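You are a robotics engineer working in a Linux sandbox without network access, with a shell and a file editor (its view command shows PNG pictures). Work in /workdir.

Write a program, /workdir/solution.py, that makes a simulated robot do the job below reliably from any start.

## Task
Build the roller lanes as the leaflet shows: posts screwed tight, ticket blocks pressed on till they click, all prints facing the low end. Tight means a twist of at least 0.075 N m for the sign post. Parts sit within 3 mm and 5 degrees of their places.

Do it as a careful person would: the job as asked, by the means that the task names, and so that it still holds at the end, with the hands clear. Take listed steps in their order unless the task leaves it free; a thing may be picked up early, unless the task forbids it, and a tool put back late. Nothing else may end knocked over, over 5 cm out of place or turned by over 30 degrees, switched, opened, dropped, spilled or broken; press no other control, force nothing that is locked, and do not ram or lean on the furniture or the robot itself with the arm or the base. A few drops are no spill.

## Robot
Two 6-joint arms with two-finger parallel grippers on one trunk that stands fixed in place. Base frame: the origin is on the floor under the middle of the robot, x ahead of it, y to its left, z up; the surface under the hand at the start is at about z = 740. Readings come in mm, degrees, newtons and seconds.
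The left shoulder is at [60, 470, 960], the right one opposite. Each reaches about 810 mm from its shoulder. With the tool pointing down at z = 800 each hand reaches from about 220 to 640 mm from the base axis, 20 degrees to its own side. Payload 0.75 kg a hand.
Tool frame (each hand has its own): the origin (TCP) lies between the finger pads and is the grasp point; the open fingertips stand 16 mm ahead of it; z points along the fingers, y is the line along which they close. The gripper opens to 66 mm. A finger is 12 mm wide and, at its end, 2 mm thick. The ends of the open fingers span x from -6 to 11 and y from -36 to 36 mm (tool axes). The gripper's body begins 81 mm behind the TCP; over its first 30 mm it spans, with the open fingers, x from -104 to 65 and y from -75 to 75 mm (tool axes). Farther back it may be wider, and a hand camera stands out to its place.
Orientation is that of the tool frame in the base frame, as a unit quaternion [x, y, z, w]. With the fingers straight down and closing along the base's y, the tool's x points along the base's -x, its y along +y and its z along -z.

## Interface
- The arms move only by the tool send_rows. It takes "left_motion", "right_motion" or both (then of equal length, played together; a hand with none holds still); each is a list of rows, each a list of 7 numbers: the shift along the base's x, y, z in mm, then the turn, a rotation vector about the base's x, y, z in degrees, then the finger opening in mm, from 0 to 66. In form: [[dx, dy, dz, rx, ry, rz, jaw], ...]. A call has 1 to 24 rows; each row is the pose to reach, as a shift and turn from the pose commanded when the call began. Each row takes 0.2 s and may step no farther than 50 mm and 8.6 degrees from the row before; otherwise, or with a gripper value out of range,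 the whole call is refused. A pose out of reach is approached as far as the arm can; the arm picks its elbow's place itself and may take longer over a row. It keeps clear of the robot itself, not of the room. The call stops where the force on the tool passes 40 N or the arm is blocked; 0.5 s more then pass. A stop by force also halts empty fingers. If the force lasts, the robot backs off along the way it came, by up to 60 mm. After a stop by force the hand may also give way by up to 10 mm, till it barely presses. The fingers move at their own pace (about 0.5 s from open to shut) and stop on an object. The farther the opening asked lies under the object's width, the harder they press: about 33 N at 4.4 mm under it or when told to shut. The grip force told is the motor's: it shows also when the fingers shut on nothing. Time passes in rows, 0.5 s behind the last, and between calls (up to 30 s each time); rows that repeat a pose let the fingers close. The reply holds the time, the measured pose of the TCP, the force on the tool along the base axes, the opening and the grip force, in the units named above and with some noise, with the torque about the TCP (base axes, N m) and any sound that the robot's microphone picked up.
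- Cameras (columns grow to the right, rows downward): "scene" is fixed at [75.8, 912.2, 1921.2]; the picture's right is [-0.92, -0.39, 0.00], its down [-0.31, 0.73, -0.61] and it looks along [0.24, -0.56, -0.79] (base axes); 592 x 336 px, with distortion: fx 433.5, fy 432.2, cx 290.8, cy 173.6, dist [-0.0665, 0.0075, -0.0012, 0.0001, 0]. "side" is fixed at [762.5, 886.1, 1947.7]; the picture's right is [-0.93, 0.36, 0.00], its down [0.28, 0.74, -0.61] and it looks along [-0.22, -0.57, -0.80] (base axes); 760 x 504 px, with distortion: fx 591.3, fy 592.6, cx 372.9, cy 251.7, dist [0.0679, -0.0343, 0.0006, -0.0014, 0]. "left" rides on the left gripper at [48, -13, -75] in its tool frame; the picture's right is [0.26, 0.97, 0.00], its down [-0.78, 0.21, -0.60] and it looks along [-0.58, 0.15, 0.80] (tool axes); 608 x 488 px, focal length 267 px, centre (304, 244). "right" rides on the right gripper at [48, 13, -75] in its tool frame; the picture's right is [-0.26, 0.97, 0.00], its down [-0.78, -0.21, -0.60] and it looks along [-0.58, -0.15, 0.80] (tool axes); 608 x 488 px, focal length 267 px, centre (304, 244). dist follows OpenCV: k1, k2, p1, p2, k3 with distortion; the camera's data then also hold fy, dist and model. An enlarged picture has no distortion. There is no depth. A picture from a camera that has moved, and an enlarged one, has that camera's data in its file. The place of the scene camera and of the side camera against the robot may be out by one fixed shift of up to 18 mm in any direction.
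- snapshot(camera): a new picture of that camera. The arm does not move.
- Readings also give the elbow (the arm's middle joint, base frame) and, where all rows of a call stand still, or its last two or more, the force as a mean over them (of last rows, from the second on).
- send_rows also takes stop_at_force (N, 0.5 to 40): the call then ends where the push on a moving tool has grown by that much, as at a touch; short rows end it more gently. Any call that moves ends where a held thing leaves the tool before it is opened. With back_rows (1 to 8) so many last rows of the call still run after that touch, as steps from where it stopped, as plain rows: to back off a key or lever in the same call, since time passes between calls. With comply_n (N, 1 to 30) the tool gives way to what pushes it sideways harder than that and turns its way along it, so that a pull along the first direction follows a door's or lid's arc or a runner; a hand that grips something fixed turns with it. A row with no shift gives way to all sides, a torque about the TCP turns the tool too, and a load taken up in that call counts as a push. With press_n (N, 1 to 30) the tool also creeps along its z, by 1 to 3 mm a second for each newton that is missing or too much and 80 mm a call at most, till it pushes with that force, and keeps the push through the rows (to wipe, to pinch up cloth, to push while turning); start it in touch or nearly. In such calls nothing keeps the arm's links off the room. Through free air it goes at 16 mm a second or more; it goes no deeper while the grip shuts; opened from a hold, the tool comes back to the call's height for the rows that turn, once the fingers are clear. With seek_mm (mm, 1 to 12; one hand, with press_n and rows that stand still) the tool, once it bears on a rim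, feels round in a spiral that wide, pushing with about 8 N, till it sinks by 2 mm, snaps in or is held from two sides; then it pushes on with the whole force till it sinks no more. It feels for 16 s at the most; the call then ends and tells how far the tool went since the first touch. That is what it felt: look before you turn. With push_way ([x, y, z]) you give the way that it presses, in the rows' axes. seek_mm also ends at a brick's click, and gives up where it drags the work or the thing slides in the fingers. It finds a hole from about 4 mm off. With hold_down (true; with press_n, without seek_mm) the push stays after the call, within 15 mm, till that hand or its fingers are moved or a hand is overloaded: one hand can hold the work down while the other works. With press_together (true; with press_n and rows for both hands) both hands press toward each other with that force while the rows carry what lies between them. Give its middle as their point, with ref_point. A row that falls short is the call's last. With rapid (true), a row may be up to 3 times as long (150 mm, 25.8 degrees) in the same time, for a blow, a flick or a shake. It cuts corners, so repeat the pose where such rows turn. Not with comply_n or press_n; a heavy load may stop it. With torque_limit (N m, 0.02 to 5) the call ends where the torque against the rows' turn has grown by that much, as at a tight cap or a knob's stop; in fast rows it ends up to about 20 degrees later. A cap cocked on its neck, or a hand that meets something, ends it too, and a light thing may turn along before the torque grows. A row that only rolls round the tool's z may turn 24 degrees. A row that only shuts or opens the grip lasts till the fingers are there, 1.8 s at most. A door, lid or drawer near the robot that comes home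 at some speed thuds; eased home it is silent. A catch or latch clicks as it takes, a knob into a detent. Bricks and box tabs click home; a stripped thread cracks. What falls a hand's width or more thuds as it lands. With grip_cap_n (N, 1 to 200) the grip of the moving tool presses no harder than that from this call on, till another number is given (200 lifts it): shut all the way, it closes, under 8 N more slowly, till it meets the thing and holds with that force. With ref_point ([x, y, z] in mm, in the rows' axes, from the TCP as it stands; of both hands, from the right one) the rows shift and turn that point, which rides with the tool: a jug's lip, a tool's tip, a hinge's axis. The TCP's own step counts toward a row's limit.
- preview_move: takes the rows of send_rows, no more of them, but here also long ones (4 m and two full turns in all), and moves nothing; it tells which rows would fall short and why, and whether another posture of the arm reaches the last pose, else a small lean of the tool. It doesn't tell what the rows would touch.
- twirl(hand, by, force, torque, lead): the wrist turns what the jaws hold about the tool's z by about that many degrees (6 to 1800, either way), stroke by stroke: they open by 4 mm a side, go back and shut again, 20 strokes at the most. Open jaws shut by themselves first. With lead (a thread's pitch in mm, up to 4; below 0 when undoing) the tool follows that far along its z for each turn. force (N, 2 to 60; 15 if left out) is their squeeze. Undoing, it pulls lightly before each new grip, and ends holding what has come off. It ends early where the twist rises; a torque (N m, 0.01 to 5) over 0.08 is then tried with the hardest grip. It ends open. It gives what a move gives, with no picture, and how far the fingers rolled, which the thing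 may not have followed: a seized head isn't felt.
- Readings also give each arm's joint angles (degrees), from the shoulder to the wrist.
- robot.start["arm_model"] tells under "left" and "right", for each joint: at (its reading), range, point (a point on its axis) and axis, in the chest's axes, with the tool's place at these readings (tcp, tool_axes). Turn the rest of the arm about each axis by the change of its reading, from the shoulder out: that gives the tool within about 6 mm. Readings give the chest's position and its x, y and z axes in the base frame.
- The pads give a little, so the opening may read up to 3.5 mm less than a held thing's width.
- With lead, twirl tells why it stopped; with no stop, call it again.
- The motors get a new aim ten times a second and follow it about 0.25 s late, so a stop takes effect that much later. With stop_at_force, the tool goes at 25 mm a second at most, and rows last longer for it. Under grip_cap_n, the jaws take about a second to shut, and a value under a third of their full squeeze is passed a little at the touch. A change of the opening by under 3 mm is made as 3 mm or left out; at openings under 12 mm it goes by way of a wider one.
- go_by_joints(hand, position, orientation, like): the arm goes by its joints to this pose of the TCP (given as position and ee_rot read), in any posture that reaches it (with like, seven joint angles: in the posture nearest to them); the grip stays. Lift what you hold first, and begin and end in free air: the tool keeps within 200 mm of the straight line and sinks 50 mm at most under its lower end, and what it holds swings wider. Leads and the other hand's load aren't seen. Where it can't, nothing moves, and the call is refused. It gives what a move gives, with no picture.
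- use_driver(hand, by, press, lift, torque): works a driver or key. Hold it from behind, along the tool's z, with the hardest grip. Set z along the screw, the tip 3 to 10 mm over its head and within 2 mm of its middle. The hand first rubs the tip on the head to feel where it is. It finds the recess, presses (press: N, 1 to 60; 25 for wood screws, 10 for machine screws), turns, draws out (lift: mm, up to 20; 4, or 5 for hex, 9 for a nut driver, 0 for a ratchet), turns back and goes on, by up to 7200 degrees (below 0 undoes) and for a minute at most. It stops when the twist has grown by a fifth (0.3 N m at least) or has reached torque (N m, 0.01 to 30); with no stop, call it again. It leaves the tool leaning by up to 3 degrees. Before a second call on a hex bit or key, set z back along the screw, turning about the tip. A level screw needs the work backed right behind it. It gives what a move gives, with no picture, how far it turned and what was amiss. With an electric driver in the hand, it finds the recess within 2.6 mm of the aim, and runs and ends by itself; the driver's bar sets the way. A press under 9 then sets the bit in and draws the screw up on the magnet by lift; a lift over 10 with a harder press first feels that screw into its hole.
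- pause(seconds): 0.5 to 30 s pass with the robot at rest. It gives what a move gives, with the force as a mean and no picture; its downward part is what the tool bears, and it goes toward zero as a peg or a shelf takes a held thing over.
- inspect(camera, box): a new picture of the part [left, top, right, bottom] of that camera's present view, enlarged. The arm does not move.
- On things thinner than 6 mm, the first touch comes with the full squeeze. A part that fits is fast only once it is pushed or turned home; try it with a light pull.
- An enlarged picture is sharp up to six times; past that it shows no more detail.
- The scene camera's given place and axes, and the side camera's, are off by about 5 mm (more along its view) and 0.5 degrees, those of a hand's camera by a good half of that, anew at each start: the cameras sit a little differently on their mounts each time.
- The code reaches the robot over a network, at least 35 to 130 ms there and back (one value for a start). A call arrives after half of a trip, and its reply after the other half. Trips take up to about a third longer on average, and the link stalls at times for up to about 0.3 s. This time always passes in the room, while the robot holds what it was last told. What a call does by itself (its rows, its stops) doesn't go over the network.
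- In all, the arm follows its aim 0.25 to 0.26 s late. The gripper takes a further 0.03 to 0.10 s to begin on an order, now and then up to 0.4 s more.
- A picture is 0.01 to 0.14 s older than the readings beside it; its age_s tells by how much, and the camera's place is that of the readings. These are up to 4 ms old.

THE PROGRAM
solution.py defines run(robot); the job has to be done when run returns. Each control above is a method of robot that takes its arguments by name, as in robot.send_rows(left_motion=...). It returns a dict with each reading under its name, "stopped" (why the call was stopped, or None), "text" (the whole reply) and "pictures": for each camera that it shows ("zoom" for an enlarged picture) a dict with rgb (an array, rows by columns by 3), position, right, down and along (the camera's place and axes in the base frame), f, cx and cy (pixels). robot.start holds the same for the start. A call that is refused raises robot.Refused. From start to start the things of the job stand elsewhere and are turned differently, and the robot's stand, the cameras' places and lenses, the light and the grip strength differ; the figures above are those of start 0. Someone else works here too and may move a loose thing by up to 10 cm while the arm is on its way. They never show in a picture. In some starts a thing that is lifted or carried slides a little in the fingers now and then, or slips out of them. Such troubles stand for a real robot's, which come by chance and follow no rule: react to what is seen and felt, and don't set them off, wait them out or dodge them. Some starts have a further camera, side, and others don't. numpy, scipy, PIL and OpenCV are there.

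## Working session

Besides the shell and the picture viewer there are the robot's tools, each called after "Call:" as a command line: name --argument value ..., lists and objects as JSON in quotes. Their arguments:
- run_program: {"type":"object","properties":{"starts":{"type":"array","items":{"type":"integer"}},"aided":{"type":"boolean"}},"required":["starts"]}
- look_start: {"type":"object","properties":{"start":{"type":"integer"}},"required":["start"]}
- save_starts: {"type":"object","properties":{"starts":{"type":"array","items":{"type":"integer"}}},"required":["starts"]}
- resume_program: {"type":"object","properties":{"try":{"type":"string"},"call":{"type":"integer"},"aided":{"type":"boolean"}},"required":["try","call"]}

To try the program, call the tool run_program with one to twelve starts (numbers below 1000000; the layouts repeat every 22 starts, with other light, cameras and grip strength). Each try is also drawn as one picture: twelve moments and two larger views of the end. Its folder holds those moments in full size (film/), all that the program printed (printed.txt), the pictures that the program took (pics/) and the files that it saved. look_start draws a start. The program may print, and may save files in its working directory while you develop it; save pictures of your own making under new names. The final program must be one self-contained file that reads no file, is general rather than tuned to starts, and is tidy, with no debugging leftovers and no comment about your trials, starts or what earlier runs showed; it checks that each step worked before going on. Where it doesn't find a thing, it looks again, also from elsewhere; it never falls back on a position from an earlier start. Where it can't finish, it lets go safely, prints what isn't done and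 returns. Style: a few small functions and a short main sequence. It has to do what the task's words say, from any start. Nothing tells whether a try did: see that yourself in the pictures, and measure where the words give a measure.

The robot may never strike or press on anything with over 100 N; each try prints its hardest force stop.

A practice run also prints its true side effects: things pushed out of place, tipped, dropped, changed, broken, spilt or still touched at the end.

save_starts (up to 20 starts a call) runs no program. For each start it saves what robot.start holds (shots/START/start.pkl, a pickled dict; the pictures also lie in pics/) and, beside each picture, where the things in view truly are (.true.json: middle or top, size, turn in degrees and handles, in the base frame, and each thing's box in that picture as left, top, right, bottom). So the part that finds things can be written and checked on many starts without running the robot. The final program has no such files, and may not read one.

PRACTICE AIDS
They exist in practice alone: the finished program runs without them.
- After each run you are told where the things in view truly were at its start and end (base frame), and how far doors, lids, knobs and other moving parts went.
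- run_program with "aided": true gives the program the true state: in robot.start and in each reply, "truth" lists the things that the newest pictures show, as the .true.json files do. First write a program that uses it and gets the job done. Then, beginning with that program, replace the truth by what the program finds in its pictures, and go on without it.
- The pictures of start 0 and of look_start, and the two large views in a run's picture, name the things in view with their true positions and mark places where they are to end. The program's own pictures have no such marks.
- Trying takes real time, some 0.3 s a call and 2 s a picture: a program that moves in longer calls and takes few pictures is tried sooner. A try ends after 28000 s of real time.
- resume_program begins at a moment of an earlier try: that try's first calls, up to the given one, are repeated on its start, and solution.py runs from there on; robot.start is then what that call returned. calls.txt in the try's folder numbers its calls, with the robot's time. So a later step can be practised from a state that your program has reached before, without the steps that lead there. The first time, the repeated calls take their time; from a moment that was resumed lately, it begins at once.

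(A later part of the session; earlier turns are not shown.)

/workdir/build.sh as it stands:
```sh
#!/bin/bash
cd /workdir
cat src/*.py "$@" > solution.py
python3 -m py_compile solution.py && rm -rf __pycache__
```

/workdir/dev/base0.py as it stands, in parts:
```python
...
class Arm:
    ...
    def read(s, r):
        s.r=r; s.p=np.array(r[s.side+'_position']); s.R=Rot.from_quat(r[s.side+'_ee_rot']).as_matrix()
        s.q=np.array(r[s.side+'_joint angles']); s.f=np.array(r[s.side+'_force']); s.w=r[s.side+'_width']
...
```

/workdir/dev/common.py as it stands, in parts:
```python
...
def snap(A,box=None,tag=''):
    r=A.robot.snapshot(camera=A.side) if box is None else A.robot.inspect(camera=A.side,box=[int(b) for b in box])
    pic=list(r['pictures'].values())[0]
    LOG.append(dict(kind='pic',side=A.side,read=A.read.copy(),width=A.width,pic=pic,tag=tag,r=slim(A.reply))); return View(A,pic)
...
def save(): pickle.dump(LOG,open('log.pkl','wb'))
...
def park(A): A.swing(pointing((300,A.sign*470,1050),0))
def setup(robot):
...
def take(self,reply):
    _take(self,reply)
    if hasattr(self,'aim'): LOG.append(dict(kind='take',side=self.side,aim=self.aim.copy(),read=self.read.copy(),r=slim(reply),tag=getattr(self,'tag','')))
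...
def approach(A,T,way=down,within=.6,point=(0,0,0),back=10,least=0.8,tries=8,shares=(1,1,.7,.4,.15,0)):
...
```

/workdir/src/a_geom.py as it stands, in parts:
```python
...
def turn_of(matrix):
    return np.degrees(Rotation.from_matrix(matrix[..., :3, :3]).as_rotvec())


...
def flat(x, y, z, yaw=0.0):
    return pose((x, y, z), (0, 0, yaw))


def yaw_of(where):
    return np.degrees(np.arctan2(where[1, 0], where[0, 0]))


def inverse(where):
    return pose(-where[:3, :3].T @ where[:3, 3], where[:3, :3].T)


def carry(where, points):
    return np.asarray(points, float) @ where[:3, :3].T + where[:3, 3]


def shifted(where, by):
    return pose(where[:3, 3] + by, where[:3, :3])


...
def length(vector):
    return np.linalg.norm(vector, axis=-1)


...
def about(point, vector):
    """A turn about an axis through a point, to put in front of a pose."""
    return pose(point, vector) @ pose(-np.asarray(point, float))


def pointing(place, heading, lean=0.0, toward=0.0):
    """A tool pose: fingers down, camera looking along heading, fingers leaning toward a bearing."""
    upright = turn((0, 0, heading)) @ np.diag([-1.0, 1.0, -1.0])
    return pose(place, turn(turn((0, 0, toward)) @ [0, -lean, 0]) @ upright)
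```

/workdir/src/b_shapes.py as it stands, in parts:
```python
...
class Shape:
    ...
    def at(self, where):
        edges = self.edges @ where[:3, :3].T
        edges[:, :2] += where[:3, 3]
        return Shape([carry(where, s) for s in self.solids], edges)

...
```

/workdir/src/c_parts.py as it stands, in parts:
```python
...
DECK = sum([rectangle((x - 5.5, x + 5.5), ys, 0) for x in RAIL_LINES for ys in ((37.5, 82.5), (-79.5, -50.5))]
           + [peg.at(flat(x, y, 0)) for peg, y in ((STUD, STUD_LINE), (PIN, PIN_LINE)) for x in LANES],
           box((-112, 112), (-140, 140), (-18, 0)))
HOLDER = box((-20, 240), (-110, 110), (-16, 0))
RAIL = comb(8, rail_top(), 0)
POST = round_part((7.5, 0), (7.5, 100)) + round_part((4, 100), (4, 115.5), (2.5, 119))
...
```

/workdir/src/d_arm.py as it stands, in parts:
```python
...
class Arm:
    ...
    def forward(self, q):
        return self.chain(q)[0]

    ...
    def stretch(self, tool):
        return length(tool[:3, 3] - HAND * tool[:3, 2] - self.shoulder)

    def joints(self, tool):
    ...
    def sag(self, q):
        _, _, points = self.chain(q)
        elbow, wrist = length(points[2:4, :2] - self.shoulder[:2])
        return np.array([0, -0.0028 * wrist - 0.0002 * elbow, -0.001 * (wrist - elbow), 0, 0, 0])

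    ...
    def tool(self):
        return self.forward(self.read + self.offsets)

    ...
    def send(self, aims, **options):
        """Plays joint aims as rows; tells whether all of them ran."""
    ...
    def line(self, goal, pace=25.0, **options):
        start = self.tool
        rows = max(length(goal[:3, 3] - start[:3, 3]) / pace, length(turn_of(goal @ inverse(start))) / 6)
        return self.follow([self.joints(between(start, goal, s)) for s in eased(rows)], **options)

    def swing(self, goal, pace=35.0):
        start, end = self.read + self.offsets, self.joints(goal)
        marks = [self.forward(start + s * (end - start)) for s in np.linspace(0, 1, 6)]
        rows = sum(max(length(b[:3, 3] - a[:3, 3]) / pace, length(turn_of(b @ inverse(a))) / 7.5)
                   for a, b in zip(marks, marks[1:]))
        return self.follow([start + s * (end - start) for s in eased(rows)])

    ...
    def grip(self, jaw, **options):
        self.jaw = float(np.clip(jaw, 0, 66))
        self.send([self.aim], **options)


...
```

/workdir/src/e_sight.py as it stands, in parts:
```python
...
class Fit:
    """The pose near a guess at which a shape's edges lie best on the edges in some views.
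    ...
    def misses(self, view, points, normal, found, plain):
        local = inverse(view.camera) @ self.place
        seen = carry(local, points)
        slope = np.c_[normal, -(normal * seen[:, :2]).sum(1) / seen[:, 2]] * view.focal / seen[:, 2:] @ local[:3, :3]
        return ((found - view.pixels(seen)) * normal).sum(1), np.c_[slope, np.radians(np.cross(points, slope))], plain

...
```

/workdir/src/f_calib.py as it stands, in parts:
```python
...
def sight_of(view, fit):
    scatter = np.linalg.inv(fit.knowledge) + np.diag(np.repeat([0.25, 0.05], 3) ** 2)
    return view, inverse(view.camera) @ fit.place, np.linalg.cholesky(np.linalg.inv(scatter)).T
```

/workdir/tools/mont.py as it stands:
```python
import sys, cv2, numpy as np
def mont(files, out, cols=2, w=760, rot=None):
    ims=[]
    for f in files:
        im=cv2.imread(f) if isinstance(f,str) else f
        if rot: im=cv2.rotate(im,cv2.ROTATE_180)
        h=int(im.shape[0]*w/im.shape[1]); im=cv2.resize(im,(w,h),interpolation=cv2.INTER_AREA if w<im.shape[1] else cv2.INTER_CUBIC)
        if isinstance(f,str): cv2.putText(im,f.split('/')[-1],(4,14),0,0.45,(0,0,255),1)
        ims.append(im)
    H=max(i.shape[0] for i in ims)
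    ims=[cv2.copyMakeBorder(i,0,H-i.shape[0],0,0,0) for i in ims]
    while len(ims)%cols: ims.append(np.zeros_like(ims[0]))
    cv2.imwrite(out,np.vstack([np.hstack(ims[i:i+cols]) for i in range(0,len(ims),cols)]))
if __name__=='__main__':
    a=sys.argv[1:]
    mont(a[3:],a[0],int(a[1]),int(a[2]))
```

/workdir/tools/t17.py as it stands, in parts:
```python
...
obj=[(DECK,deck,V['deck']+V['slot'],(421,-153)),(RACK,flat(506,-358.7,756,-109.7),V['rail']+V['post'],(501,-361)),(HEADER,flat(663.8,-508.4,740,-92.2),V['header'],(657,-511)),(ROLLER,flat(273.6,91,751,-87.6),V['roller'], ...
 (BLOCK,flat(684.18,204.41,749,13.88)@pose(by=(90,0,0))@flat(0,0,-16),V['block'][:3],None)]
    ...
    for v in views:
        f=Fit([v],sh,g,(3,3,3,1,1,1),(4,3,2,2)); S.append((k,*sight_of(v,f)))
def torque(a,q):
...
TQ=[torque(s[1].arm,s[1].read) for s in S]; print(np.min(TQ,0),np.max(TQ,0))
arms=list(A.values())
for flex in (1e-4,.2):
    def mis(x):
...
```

```bash
cd /workdir && cat > tools/t18.py <<'E'
exec(open('tools/t17.py').read().split("for flex in")[0].replace("S.append((k,*sight_of(v,f)))","S.append((k,*sight_of(v,f),f))"))
def solve(**on):
    pri=np.tile(np.r_[np.full(6,3.),3,3,3,.3,.3,.3,[on.get('base',1e-3)]*3,[on.get('tilt',1e-4)]*2,on.get('focal',1e-4),[on.get('pp',1e-4)]*2,on.get('k1',1e-4),[on.get('flex',1e-4)]*6,[on.get('gain',1e-4)]*6],2); N=len(pri)//2
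    def mis(x,show=False):
        R=[]
        for (k,v,seen,W,f),tq in zip(S,TQ):
            o=x[N*arms.index(v.arm):][:N]; a=v.arm; a.mount_error=o[6:12]
            cam=shifted(about(a.shoulder,(o[15],o[16],0)),o[12:15])@a.forward(v.read+o[:6]+o[21:27]*tq+o[27:33]*(v.read-[40,40,60,0,70,0])/100)@a.lens
            d=x[2*N+4*k:][:4]; w=shifted(about(obj[k][1][:3,3],(0,0,d[3]))@obj[k][1],d[:3])
            _,P,n,found,plain=f.pairs[0]; C=carry(inverse(cam)@w,P); u=C[:,:2]/C[:,2:]; u=(u*(1+o[17]/100+o[20]/100*(u*u).sum(1)[:,None])+o[18:20]/266)*v.focal+v.centre
            e=((found-u)*n).sum(1)*np.sqrt(f.weight)
            R.append(f.B@e)
        if show: print(np.round([length(r) for r in R],1))
        return np.concatenate(R+[x[:2*N]/pri,x[2*N+2::4]/on.get('z',.1)])
    r=least_squares(mis,np.zeros(2*N+20),method='lm',xtol=1e-4,ftol=1e-4); x=r.x
    print(on,'cost %.0f'%(2*r.cost)); o=x[:2*N].reshape(2,N); print(o[:,pri[:N]>.01]); print(' z',x[2*N+2::4],[ (obj[k][1][:2,3]+x[2*N+4*k:][:2]-obj[k][3]).round(1) for k in range(4)]); return mis,x
for k,v,seen,W,f in S:
    miss,slope,plain=f.misses(*f.pairs[0]); _,P,n,found,_=f.pairs[0]; u=(found-v.centre)/v.focal
    J=slope*np.sqrt(f.weight)[:,None]; extra=np.c_[(u*n).sum(1),n,(u*n).sum(1)*(u*u).sum(1)]*np.sqrt(f.weight)[:,None]
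    Q,_=np.linalg.qr(np.c_[J,extra]); Jq=Q.T@J; C=np.eye(10)*.5**2+Jq@np.diag(np.repeat([.25,.05],3)**2)@Jq.T
    f.B=np.linalg.cholesky(np.linalg.inv(C)).T@Q.T
for on in ({},dict(focal=2),dict(focal=2,pp=3,k1=2),dict(tilt=1),dict(base=5),dict(gain=1),dict(z=5)): mis,x=solve(**on)
E
time python3 tools/t18.py
```

```text
[ 0.    1.71  2.9  -0.49 -0.39 -0.  ] [0.   9.98 4.33 0.44 0.42 0.  ]
{} cost 2609
[[-0.51  0.33  0.06  0.2  -0.02  0.25  1.88 -1.82 -4.68 -0.08  0.08  0.03]
 [ 0.44  0.11 -0.06 -0.65 -1.27  1.55  0.21  3.68 -0.8  -0.05  0.15  0.13]]
 z [ 1.38  0.13 -0.42 -0.12 -1.19] [array([2.8, 1.1]), array([4.6, 1.7]), array([5.8, 1.5]), array([0.9, 0.1])]
{'focal': 2} cost 2605
[[-0.51  0.33  0.06  0.19 -0.02  0.26  1.89 -1.83 -4.79 -0.07  0.08  0.03  0.06]
 [ 0.44  0.12 -0.06 -0.65 -1.27  1.55  0.21  3.67 -0.72 -0.06  0.15  0.13 -0.04]]
 z [ 1.38  0.12 -0.42 -0.11 -1.19] [array([2.8, 1.1]), array([4.6, 1.7]), array([5.8, 1.5]), array([0.9, 0.1])]
{'focal': 2, 'pp': 3, 'k1': 2} cost 2559
[[-0.51  0.33  0.09  0.2  -0.03  0.27  1.85 -1.93 -4.43  0.08  0.08  0.04  0.03  0.03 -0.9   0.01]
 [ 0.46  0.12 -0.06 -0.65 -1.27  1.55  0.26  3.6  -0.49 -0.    0.16  0.14 -0.1   0.12 -0.34  0.  ]]
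 z [ 1.39  0.11 -0.42 -0.13 -1.18] [array([2.6, 1.2]), array([4.5, 1.9]), array([5.8, 1.7]), array([0.8, 0.2])]
{'tilt': 1} cost 1620
[[-0.35  0.38  0.12  0.53 -0.02  0.74  2.01 -2.36 -4.73 -0.11 -0.01 -0.04  0.35 -0.7 ]
 [ 0.54 -0.11 -0.   -0.64 -1.24  1.46 -0.08  3.51 -0.73 -0.08  0.18  0.16 -0.12  0.17]]
 z [ 0.79 -0.01 -0.42 -0.23 -0.2 ] [array([1.7, 1.3]), array([3.8, 2.2]), array([5.5, 2.3]), array([1. , 0.6])]
{'base': 5} cost 2535
[[-0.62  0.34  0.2   0.21 -0.09  0.09  2.15 -2.1  -4.49 -0.09  0.05  0.01  0.13 -1.24  1.32]
 [ 0.25  0.14 -0.05 -0.67 -1.29  1.47  0.03  3.56 -0.7  -0.05  0.16  0.14 -0.14  1.25  0.56]]
 z [ 1.43  0.18 -0.41 -0.03 -1.16] [array([3.8, 0.9]), array([4.6, 1.4]), array([5.5, 0.6]), array([ 1.4, -0.2])]
{'gain': 1} cost 2545
[[-0.46  0.45 -0.05  0.19  0.    0.28  1.84 -1.5  -4.93 -0.07  0.08  0.04  0.13  0.07  0.12  0.31  0.16  0.03]
 [ 0.42 -0.04  0.12 -0.64 -1.22  1.57  0.25  3.36 -0.27 -0.05  0.15  0.13  0.32  0.29  0.03 -0.17 -0.03  0.03]]
 z [ 1.41  0.14 -0.44 -0.1  -1.17] [array([2.1, 0.4]), array([3.9, 0.6]), array([ 4.8, -0.1]), array([ 0.6, -0.4])]
{'z': 5} cost 1632
[[-0.56  0.3   0.23  0.27 -0.18  0.21  1.9  -2.76 -3.82 -0.12  0.07  0.03]
 [ 0.42  0.22 -0.09 -0.67 -1.31  1.51  0.13  3.39 -0.63 -0.06  0.16  0.14]]
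 z [ 0.61 -0.74 -2.59 -2.02 -6.48] [array([3.1, 1. ]), array([4.6, 1.5]), array([6.1, 1.2]), array([1. , 0.4])]
real	0m30.384s
user	0m29.737s
sys	0m0.847s
```

```bash
cd /workdir && sed -i '$d' tools/t18.py && cat >> tools/t18.py <<'E'
for on in (dict(tilt=1,z=5),dict(tilt=1,z=5,flex=.2),dict(tilt=1,z=5,base=5,gain=1,flex=.2,focal=2)): mis,x=solve(**on); mis(x,True)
E
time python3 tools/t18.py
```

```text
[ 0.    1.71  2.9  -0.49 -0.39 -0.  ] [0.   9.98 4.33 0.44 0.42 0.  ]
{'tilt': 1, 'z': 5} cost 1336
[[-0.43  0.65  0.18  0.47 -0.12  0.59  1.99 -2.4  -4.46 -0.09  0.01 -0.02 -0.01 -0.68]
 [ 0.46 -0.08 -0.06 -0.7  -1.26  1.43 -0.07  3.16 -0.65 -0.11  0.17  0.15 -0.01  0.25]]
 z [ 1.15 -0.73 -2.65 -1.07 -2.85] [array([2.4, 1.2]), array([4. , 1.7]), array([5.7, 1.5]), array([1.2, 0.5])]
[ 1.2  1.7  3.3  2.3  2.6  1.4  3.9  2.2  1.9  2.3  3.4  2.6  2.7  3.3  3.   4.3  3.8  2.3  2.6  1.6  2.7  2.2  2.9  5.3  4.2  5.   4.9  3.2  4.   6.2  3.5  5.4  5.8  3.4 13.6 16.9 12.7  9.8  2.6
  2.9  2.5  7.5  6.4  7.9]
{'tilt': 1, 'z': 5, 'flex': 0.2} cost 1287
[[-0.35  0.49  0.43  0.5  -0.08  0.66  1.91 -2.34 -4.5  -0.09  0.02 -0.01  0.05 -0.7   0.    0.01 -0.06 -0.02 -0.07  0.  ]
 [ 0.5  -0.44 -0.02 -0.69 -1.31  1.46 -0.01  3.31 -0.83 -0.09  0.17  0.14  0.    0.19  0.    0.03  0.05  0.09 -0.01  0.  ]]
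 z [ 1.62 -0.22 -2.42 -0.73 -2.05] [array([1.6, 0.8]), array([3.3, 2. ]), array([4.7, 2. ]), array([0.4, 0.5])]
[ 1.2  1.9  3.5  2.5  2.4  1.5  3.5  2.   2.2  2.3  3.5  2.6  2.4  3.3  3.1  4.2  3.7  2.4  3.1  1.7  2.5  1.8  2.9  5.2  5.7  5.3  5.5  3.3  4.5  4.7  4.6  5.2  6.3  3.9 12.4 16.5 12.   9.2  2.4
  2.8  2.3  7.2  6.9  7.8]
{'tilt': 1, 'z': 5, 'base': 5, 'gain': 1, 'flex': 0.2, 'focal': 2} cost 1234
[[-0.39  0.42  0.42  0.49  0.01  0.65  1.86 -2.15 -4.54 -0.08  0.03 -0.01  0.14 -0.33 -0.35  0.02 -0.71  0.01  0.    0.01 -0.04  0.04 -0.12  0.    0.25  0.2   0.13  0.13  0.09  0.01]
 [ 0.47 -1.48  0.11 -0.69 -1.2   1.46  0.01  2.78  0.11 -0.1   0.16  0.14 -0.14  0.33  1.25  0.02  0.13 -0.04  0.    0.16 -0.01 -0.04  0.09  0.    0.37 -0.91  0.26 -0.28  0.09  0.02]]
 z [ 2.18  0.71 -2.02 -0.22 -1.56] [array([1.4, 0.7]), array([3.2, 1. ]), array([4.4, 0.3]), array([0.2, 0.6])]
[ 1.6  1.9  3.3  2.6  2.1  1.7  3.6  1.9  2.1  2.2  3.8  2.8  2.4  3.4  3.3  3.7  3.6  2.9  2.9  2.   2.3  1.5  2.8  5.   4.7  5.6  6.2  4.   4.6  3.5  4.6  5.7  6.1  3.9 12.5 16.  11.3  8.2  2.3
  2.7  2.1  7.2  6.9  7.7]
real	0m16.802s
user	0m15.933s
sys	0m1.099s
```

```bash
cd /workdir && cat >> dev/common.py <<'E'
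RACK=HOLDER+RAIL+RAIL.at(flat(50,0,0))+RAIL.at(flat(100,0,0))
out=open('out.txt','w')
def say(*a): print(*a,file=out,flush=True)
def state(A,tag=''):
    r=A.reply; say(tag,A.tool[:3,3],'F',A.force,'M',r[A.side+'_torque'],'w',A.width,r[A.side+'_grasp_force'],r['stopped'])
def words(r):
    return ' | '.join(l for l in r['text'].split('\n') if not l.startswith(('left_','right_','chest','truth')))[:600]
def creep(A,G,depth,step=2.0,way=down,point=(0,0,0),tag='creep'):
    for k in range(1,int(depth/step)+1):
        T=shifted(G,k*step*way); A.send([A.aim+A.joints(T)-A.joints(shifted(T,-step*way))]); say(tag,k*step,A.miss(T,point),turn_of(T@inverse(A.tool)),A.force,A.width,A.reply['stopped'])
E
cat > dev/e6.py <<'E'
def run(robot):
    L,R,deck=setup(robot); A=R
    rack=flat(506,-358.7,756,-109.7); post=rack@flat(160,40,0)
    T=pointing(carry(post,(0,0,90)),-20); H=shifted(T,[0,0,60]); A.grip(36); A.swing(shifted(T,[0,0,120])); A.line(H)
    v=snap(A,(152,0,456,244)); f=Fit([v],RACK+POST.at(flat(160,40,0))+POST.at(flat(215,40,0)),rack,(3,3,3,1,1,1),(8,6,4,3,2)); say(f.share,f.place[:3,3],f.doubt)
    post=f.place@flat(160,40,0); T=post@flat(0,0,90)@pointing((0,0,0),-20-yaw_of(post))
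    A.line(shifted(T,[0,0,8])); say(approach(A,T)); snap(A); A.grip(0); A.grip(0); state(A,'gripped'); snap(A,(152,0,456,244),'held'); hold=inverse(A.tool)@post
    creep(A,A.tool,20,4,-down); A.line(shifted(T,[0,0,100])); state(A,'lifted'); snap(A,(152,0,456,244),'held')
    A.swing(pointing((380,-100,1000),-20)); snap(A,(202,60,406,224),'held')
    L.swing(pointing((400,60,930),-90,75,-90)); snap(L,tag='other'); snap(L,(202,150,406,314),'other'); park(L)
    stud=deck@flat(48,126,0); P=pointing(stud[:3,3],-20); T=P@flat(0,0,-90); T=shifted(T,stud[:3,3]-(T@hold)[:3,3]); say(A.stretch(T),A.joints(T),hold)
    A.swing(shifted(T,[0,0,80])); A.line(shifted(T,[0,0,35])); v=snap(A,tag='hover'); snap(A,(202,60,406,224),'hover')
    f=Fit([v],DECK,deck,(3,3,3,1,1,1)); say(f.share,f.place[:3,3],f.doubt); stud=f.place@flat(48,126,0); T=shifted(T,stud[:3,3]-(T@hold)[:3,3])
    G=shifted(T,[0,0,15]); say(approach(A,G,point=hold[:3,3])); snap(A,(252,90,356,174),'entry')
    creep(A,G,14,point=hold[:3,3]); snap(A,(252,90,356,174),'on')
    for k in range(3):
        r=robot.twirl(hand='right',by=1080,force=15,torque=0.1,lead=1.25); A.take(r); say(words(r)); state(A,'twirl'); say(A.read); snap(A,(252,90,356,174),'tw')
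    A.aim=A.read+A.sag(A.read); A.grip(40); A.line(shifted(A.tool,[0,0,80])); snap(A); park(A)
    save()
E
./build.sh dev/common.py dev/e6.py
```

```text
(no output)
```

Call:
run_program --starts '[1]' --aided true

```text
start 1: the program ran to its end; ended at 79 s after 52 calls; force stops 0; side effects: none; picture: runs/013_start1/film.png
truly, at the start (base frame, mm): lane deck middle [421.0, -153.0, 756.0], turned 91.0 degrees; side rail middle [501.0, -361.0, 778.0], turned -110.0 degrees; side rail middle [484.0, -408.0, 778.0], turned -110.0 degrees; side rail middle [467.0, -455.0, 778.0], turned -110.0 degrees; roller middle [273.0, 90.0, 751.0], turned -88.0 degrees; roller middle [587.0, 121.0, 751.0], turned -64.0 degrees; roller middle [515.0, 252.0, 757.0], turned 95.0 degrees; roller middle [378.0, -6.0, 751.0], turned -2.0 degrees; roller middle [324.0, 295.0, 754.0], turned 82.0 degrees; roller middle [388.0, 148.0, 757.0], turned -54.0 degrees; roller middle [388.0, 299.0, 754.0], turned 76.0 degrees; roller middle [498.0, 78.0, 757.0], turned -90.0 degrees; front stop middle [359.0, -506.0, 774.0], turned -110.0 degrees; front stop middle [406.0, -523.0, 774.0], turned -110.0 degrees; header sign middle [655.0, -511.0, 765.0], turned -92.0 degrees; sign post middle [485.0, -525.0, 815.0], turned -110.0 degrees
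truly, at the end (base frame, mm): lane deck middle [421.0, -153.0, 756.0], turned 91.0 degrees; side rail middle [501.0, -361.0, 778.0], turned -110.0 degrees; side rail middle [484.0, -408.0, 778.0], turned -110.0 degrees; side rail middle [467.0, -455.0, 778.0], turned -110.0 degrees; roller middle [273.0, 90.0, 751.0], turned -88.0 degrees; roller middle [587.0, 121.0, 751.0], turned -64.0 degrees; roller middle [515.0, 252.0, 757.0], turned 95.0 degrees; roller middle [378.0, -6.0, 751.0], turned -2.0 degrees; roller middle [324.0, 295.0, 754.0], turned 82.0 degrees; roller middle [388.0, 148.0, 757.0], turned -54.0 degrees; roller middle [388.0, 299.0, 754.0], turned 76.0 degrees; roller middle [498.0, 78.0, 757.0], turned -90.0 degrees; front stop middle [359.0, -506.0, 774.0], turned -110.0 degrees; front stop middle [406.0, -523.0, 774.0], turned -110.0 degrees; header sign middle [655.0, -511.0, 765.0], turned -92.0 degrees; sign post middle [301.0, -32.0, 764.0], turned 164.0 degrees
```

```bash
cd /workdir && cat runs/013_start1/out.txt; python3 tools/mont.py tmp/m.png 5 400 $(ls runs/013_start1/pics/*.png | tail -n +5)
```

```text
0.8816466552315609 [ 506.67 -357.99  754.62] [0.03 0.08 0.09 0.04 0.03 0.03]
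[ 0.25 -0.16  0.18]
gripped [ 489.92 -521.18  843.74] F [-1.7 -0.4  1.4] M [-0.11, -0.07, 0.01] w 13.6 31.6 None
creep 4 [1.1  0.09 4.03] [-0.03 -0.31  0.01] [-2.5 -1.3  1.8] 13.6 None
creep 8 [ 3.02 -0.01  7.78] [-0.08 -0.87  0.09] [-4.1  0.5 -2. ] 13.6 None
creep 12 [ 3.26 -0.3  10.88] [-0.04 -1.16  0.1 ] [-2.7 -0.7 -2.7] 13.6 None
creep 16 [ 3.74 -0.4  13.72] [-0.08 -1.5   0.06] [-1.7 -1.3 -4.5] 13.6 None
creep 20 [ 4.03 -0.29 16.36] [-0.09 -1.82  0.06] [ 0.6  0.6 -4.4] 13.6 None
lifted [ 492.37 -522.52  944.7 ] F [-0.3 -0.4 -4.9] M [0.01, -0.22, 0.02] w 13.6 31.9 None
444.1123365794236 [57.03 25.1  96.95  0.   57.95 77.03] [[ 0.   -1.   -0.   -0.45]
 [-1.   -0.    0.   -1.3 ]
 [-0.    0.   -1.   89.54]
 [ 0.    0.    0.    1.  ]]
0.6818181818181818 [ 424.44 -151.17  757.84] [0.16 0.13 0.4  0.18 0.28 0.08]
[-0.29  0.4   0.95]
creep 2.0 [ 0.59  0.45 -0.08] [ 0.17  0.06 -0.17] [0.5 1.1 3.2] 13.6 None
creep 4.0 [ 0.27  0.   -1.34] [ 0.07  0.12 -0.17] [1.7 0.5 7.7] 13.6 None
creep 6.0 [-0.15 -1.34 -3.08] [-0.16  0.25 -0.09] [ 4.1  3.  13. ] 13.6 None
creep 8.0 [-0.85 -1.91 -4.88] [-0.36  0.39 -0.07] [ 0.6  0.4 14.1] 13.6 None
creep 10.0 [-1.3  -2.49 -6.77] [-0.47  0.48 -0.08] [ 1.8  0.6 15.4] 13.6 None
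creep 12.0 [-1.8  -3.43 -9.09] [-0.64  0.57 -0.07] [ 1.5 -0.1 17. ] 13.6 None
creep 14.0 [ -2.03  -3.81 -10.89] [-0.76  0.65 -0.08] [ 0.8  0.  19. ] 13.6 None
clock: 67.8 | fingers rolled: 60.0 | strokes: 1 | stopped: the grip shut on nothing
twirl [ 296.09 -102.73  855.95] F [2.7 3.4 2.7] M [-0.13, 0.16, -0.03] w 0.3 0.0 the grip shut on nothing
[ 56.79  24.38  96.02   0.51  61.13 159.53]
clock: 69.9 | fingers rolled: 0.0 | strokes: 0 | stopped: the jaws are shut, and hold nothing
twirl [ 296.09 -102.73  855.95] F [2.6 2.5 2.1] M [-0.15, 0.18, 0.01] w 0.3 0.0 the jaws are shut, and hold nothing
[ 56.79  24.38  96.02   0.51  61.13 159.53]
clock: 72.0 | fingers rolled: 0.0 | strokes: 0 | stopped: the jaws are shut, and hold nothing
twirl [ 296.09 -102.73  855.95] F [2.3 2.7 2.4] M [-0.19, 0.16, 0.01] w 0.3 0.1 the jaws are shut, and hold nothing
[ 56.79  24.38  96.02   0.51  61.13 159.53]
```

View /workdir/tmp/m.png

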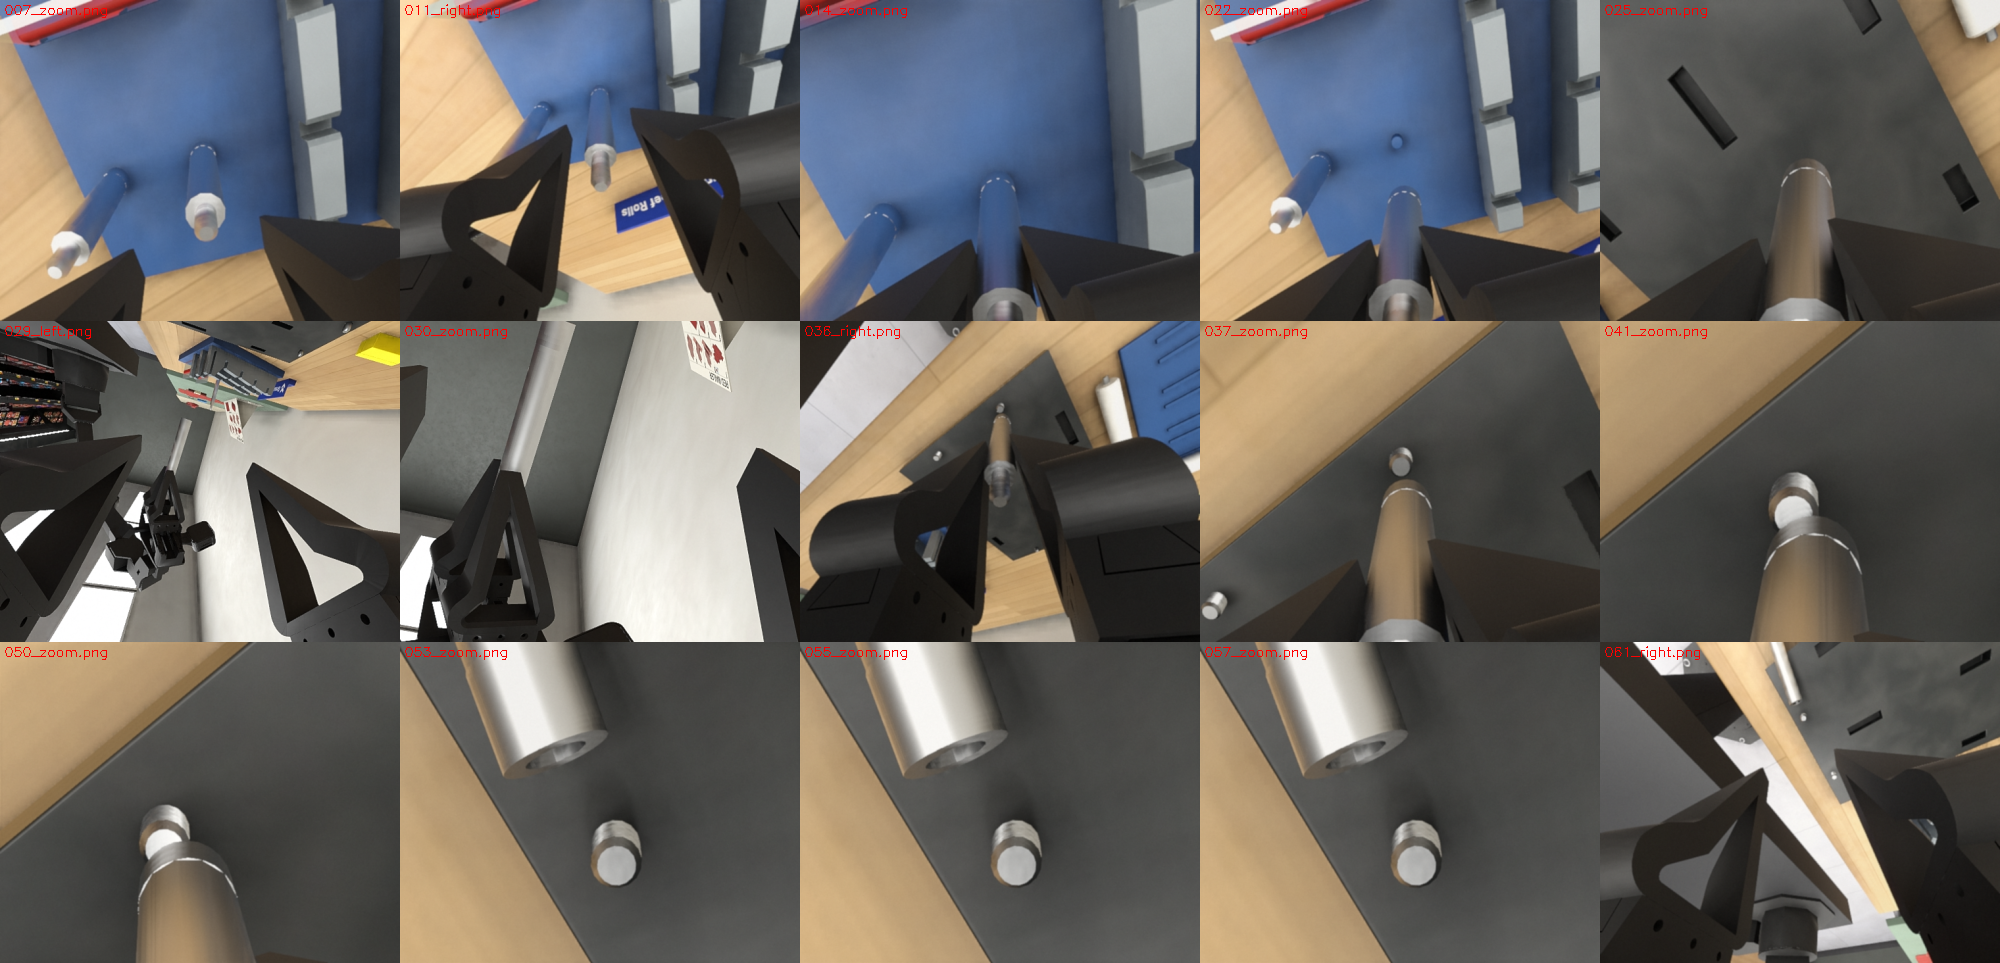

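```bash
cd /workdir && wc -l src/*.py dev/*.py tools/*.py && cat src/a_geom.py src/b_shapes.py src/c_parts.py
```

```text
   94 src/a_geom.py
   97 src/b_shapes.py
   37 src/c_parts.py
  164 src/d_arm.py
  155 src/e_sight.py
   27 src/f_calib.py
   47 dev/base0.py
   84 dev/base1.py
   65 dev/common.py
   27 dev/e1.py
   39 dev/e2.py
   37 dev/e3.py
   18 dev/e4.py
   25 dev/e5.py
   19 dev/e6.py
   34 tools/kin0.py
   16 tools/mont.py
   62 tools/off.py
   30 tools/t1.py
   16 tools/t10.py
   35 tools/t11.py
   12 tools/t12.py
   12 tools/t13.py
    7 tools/t14.py
   24 tools/t15.py
   33 tools/t16.py
   28 tools/t17.py
   22 tools/t18.py
   37 tools/t2.py
   22 tools/t3.py
   34 tools/t4.py
    8 tools/t5.py
   19 tools/t6.py
   26 tools/t7.py
    7 tools/t8.py
    6 tools/t9.py
   16 tools/util.py
   85 tools/vis0.py
 1526 total
"""Builds the roller lane unit with two soft arms, guided by the hand cameras.

Lengths are in mm, angles in degrees, poses are 4x4 matrices in the base frame.
"""
import itertools
from functools import cached_property, lru_cache

import cv2
import numpy as np
from scipy.optimize import least_squares
from scipy.spatial import ConvexHull
from scipy.spatial.transform import Rotation

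TABLE = 740.0
UP = np.array([0.0, 0.0, 1.0])


class Trouble(Exception):
    """A step did not work out."""


# ---------------------------------------------------------------- geometry

def turn(vector):
    return Rotation.from_rotvec(np.radians(vector)).as_matrix()


def turn_of(matrix):
    return np.degrees(Rotation.from_matrix(matrix[..., :3, :3]).as_rotvec())


def pose(place=(0, 0, 0), by=(0, 0, 0)):
    """A pose from a place and a rotation vector or matrix."""
    result = np.eye(4)
    result[:3, 3] = place
    result[:3, :3] = by if np.ndim(by) == 2 else turn(by)
    return result


def flat(x, y, z, yaw=0.0):
    return pose((x, y, z), (0, 0, yaw))


def yaw_of(where):
    return np.degrees(np.arctan2(where[1, 0], where[0, 0]))


def inverse(where):
    return pose(-where[:3, :3].T @ where[:3, 3], where[:3, :3].T)


def carry(where, points):
    return np.asarray(points, float) @ where[:3, :3].T + where[:3, 3]


def shifted(where, by):
    return pose(where[:3, 3] + by, where[:3, :3])


def step_of(where):
    return np.r_[where[:3, 3], turn_of(where)]


def stepped(where, step):
    return where @ pose(step[:3], step[3:])


def between(a, b, share):
    return pose(a[:3, 3] + share * (b[:3, 3] - a[:3, 3]), turn(share * turn_of(b @ inverse(a))) @ a[:3, :3])


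def length(vector):
    return np.linalg.norm(vector, axis=-1)


def unit(vector):
    return np.asarray(vector) / np.maximum(length(vector), 1e-9)[..., None]


def angle(a, b):
    return np.degrees(np.arccos(np.clip(unit(a) @ unit(b), -1, 1)))


def about(point, vector):
    """A turn about an axis through a point, to put in front of a pose."""
    return pose(point, vector) @ pose(-np.asarray(point, float))


def pointing(place, heading, lean=0.0, toward=0.0):
    """A tool pose: fingers down, camera looking along heading, fingers leaning toward a bearing."""
    upright = turn((0, 0, heading)) @ np.diag([-1.0, 1.0, -1.0])
    return pose(place, turn(turn((0, 0, toward)) @ [0, -lean, 0]) @ upright)




# ---------------------------------------------------------------- shapes

class Shape:
    """Convex solids that hide and block, and the edges that a camera sees on them.

    An edge is two ends and two face normals; with normals it shows only as an outline.
    """

    def __init__(self, solids=(), edges=()):
        self.solids, self.edges = [np.array(s, float) for s in solids], np.reshape(edges, (-1, 4, 3))

    def __add__(self, other):
        return Shape(self.solids + other.solids, np.vstack([self.edges, other.edges]))

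    def at(self, where):
        edges = self.edges @ where[:3, :3].T
        edges[:, :2] += where[:3, 3]
        return Shape([carry(where, s) for s in self.solids], edges)

    @cached_property
    def planes(self):
        faces = [np.unique(ConvexHull(s).equations.round(3), axis=0) for s in self.solids]
        planes = np.tile([0, 0, 0, -1e3], (len(faces), max(map(len, faces)), 1))
        for row, face in zip(planes, faces):
            row[:len(face)] = face
        return planes

    @cached_property
    def cloud(self):
        """Points along the ridges of the solids."""
        points = []
        for solid in self.solids:
            hull = ConvexHull(solid)
            for face, others in enumerate(hull.neighbors):
                for other in others[others > face]:
                    if hull.equations[face, :3] @ hull.equations[other, :3] < 0.999:
                        a, b = solid[np.intersect1d(hull.simplices[face], hull.simplices[other])]
                        points += list(np.linspace(a, b, int(length(b - a) / 7) + 2))
        return np.unique(np.round(points, 2), axis=0)

    def hides(self, eye, points):
        height = (self.planes[..., :3] @ eye + self.planes[..., 3])[..., None]
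        slope = self.planes[..., :3] @ (points - eye).T
        share = -height / np.where(abs(slope) < 1e-9, 1e-9, slope)
        enter = np.where(slope <= -1e-9, share, 0).max(1).clip(0)
        leave = np.where(slope > -1e-9, share, 1).min(1).clip(None, 1)
        return ((leave - enter) * length(points - eye) > 0.7).any(0)

    def distance(self, points):
        return (self.planes[..., :3] @ points.T + self.planes[..., 3:]).max(1).min(0)


def lines(pairs):
    return Shape(edges=[(a, b, (0, 0, 0), (0, 0, 0)) for a, b in pairs])


def loop(points):
    return lines(zip(points, np.roll(points, -1, axis=0)))


def corners(xs, ys, zs):
    return np.array(list(itertools.product(xs, ys, zs)), float)


def rectangle(xs, ys, z):
    return loop(corners(xs, ys, [z])[[0, 1, 3, 2]])


def box(xs, ys, zs):
    points = corners(xs, ys, zs)
    return (Shape([points]) + rectangle(xs, ys, zs[0]) + rectangle(xs, ys, zs[1])
            + lines(zip(points[::2], points[1::2])))


def ring(radius, z, sides=24, first=0.0):
    turns = 2 * np.pi * (np.arange(sides) + first) / sides
    return np.c_[radius * np.cos(turns), radius * np.sin(turns), np.full(sides, z)]


def round_part(*profile):
    """A convex body of revolution about z, from pairs of radius and height."""
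    shape = Shape([np.vstack([ring(r, z, 12) for r, z in profile])])
    for (r0, z0), (r1, z1) in zip(profile, profile[1:]):
        normals = [ring(z1 - z0, r0 - r1, first=half) for half in (-0.5, 0.5)]
        shape += Shape(edges=np.stack([ring(r0, z0), ring(r1, z1), *normals], 1))
    return sum((loop(ring(r, z)) for r, z in profile), shape)


def comb(half, top, floor):
    """A plate across x that stands on a floor, from the (y, z) points of its upper outline."""
    outline = [(top[0][0], floor), *top, (top[-1][0], floor)]
    sides = [np.insert(outline, 0, x, axis=1) for x in (-half, half)]
    strips = [[(x, y, z) for x in (-half, half) for y, high in pair for z in (floor, high)]
              for pair in zip(top, top[1:]) if pair[1][0] > pair[0][0]]
    return Shape(strips) + loop(sides[0]) + loop(sides[1]) + lines(zip(*sides))


# ---------------------------------------------------------------- the gripper and the parts

@lru_cache(maxsize=64)
def fingers(opening):
    tip = np.vstack([corners((-4, 10), (-1, 2.5), [17]), corners((-16, 21), (3, 22), [-40])])
    root = np.vstack([corners((-17, 26), (3, 25), (-42, -55)), corners((-17, 22), (4, 27), (-38, -72))])
    return Shape([(part + [0, opening / 2, 0]) * [1, side, 1] for part in (tip, root) for side in (-1, 1)])


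def rail_top():
    points = [(-105, 53), (-102.5, 55.5), (-99, 55.5), (-96.5, 53), (-96.5, 5), (-91.5, 5), (-91.5, 53),
              (-89, 55.5), (-83, 55.5)]
    for y, z in AXLES:
        points += [(y - 6, z + 13.5), (y - 3.5, z + 11), (y - 3.5, z - 3), (y + 3.5, z - 3), (y + 3.5, z + 11),
                   (y + 6, z + 13.5)]
    return points + [(102.5, 46.5), (105, 44)]


DECK_TOP, HOLDER_TOP = TABLE + 18.0, TABLE + 16.0
LANES, RAIL_LINES, STUD_LINE, PIN_LINE, STOP_LINE = (-48, 48), (-96, 0, 96), 126, -127, -94
AXLES = [(-60 + 48 * k, 18 + 5 * k) for k in range(4)]

STUD, PIN = round_part((4, 0), (4, 10.5), (3, 11.5)), round_part((4, 0), (4, 10), (2.5, 14))
DECK = sum([rectangle((x - 5.5, x + 5.5), ys, 0) for x in RAIL_LINES for ys in ((37.5, 82.5), (-79.5, -50.5))]
           + [peg.at(flat(x, y, 0)) for peg, y in ((STUD, STUD_LINE), (PIN, PIN_LINE)) for x in LANES],
           box((-112, 112), (-140, 140), (-18, 0)))
HOLDER = box((-20, 240), (-110, 110), (-16, 0))
RAIL = comb(8, rail_top(), 0)
POST = round_part((7.5, 0), (7.5, 100)) + round_part((4, 100), (4, 115.5), (2.5, 119))
STOP = box((-46, 46), (-2, 2), (0, 60)) + box((-39, 39), (2, 6.5), (34, 42))
ROLLER = (round_part((9.5, -38.5), (11, -37), (11, 37), (9.5, 38.5))
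          + round_part((3, 38.5), (3, 46)) + round_part((3, -46), (3, -38.5))).at(pose(by=(0, 90, 0)))
BLOCK = box((-30, 30), (-9, 9), (0, 32)) + rectangle((-30, 30), (-9, 9), 10) + loop(ring(4.3, 0))
HEADER = sum([loop(ring(4.3, z) + [x, 0, 0]) for x in LANES for z in (0, 12)],
             box((-95, 95), (-14, -10), (0, 50)) + box((-95, 95), (-10, 10), (0, 12)))
```

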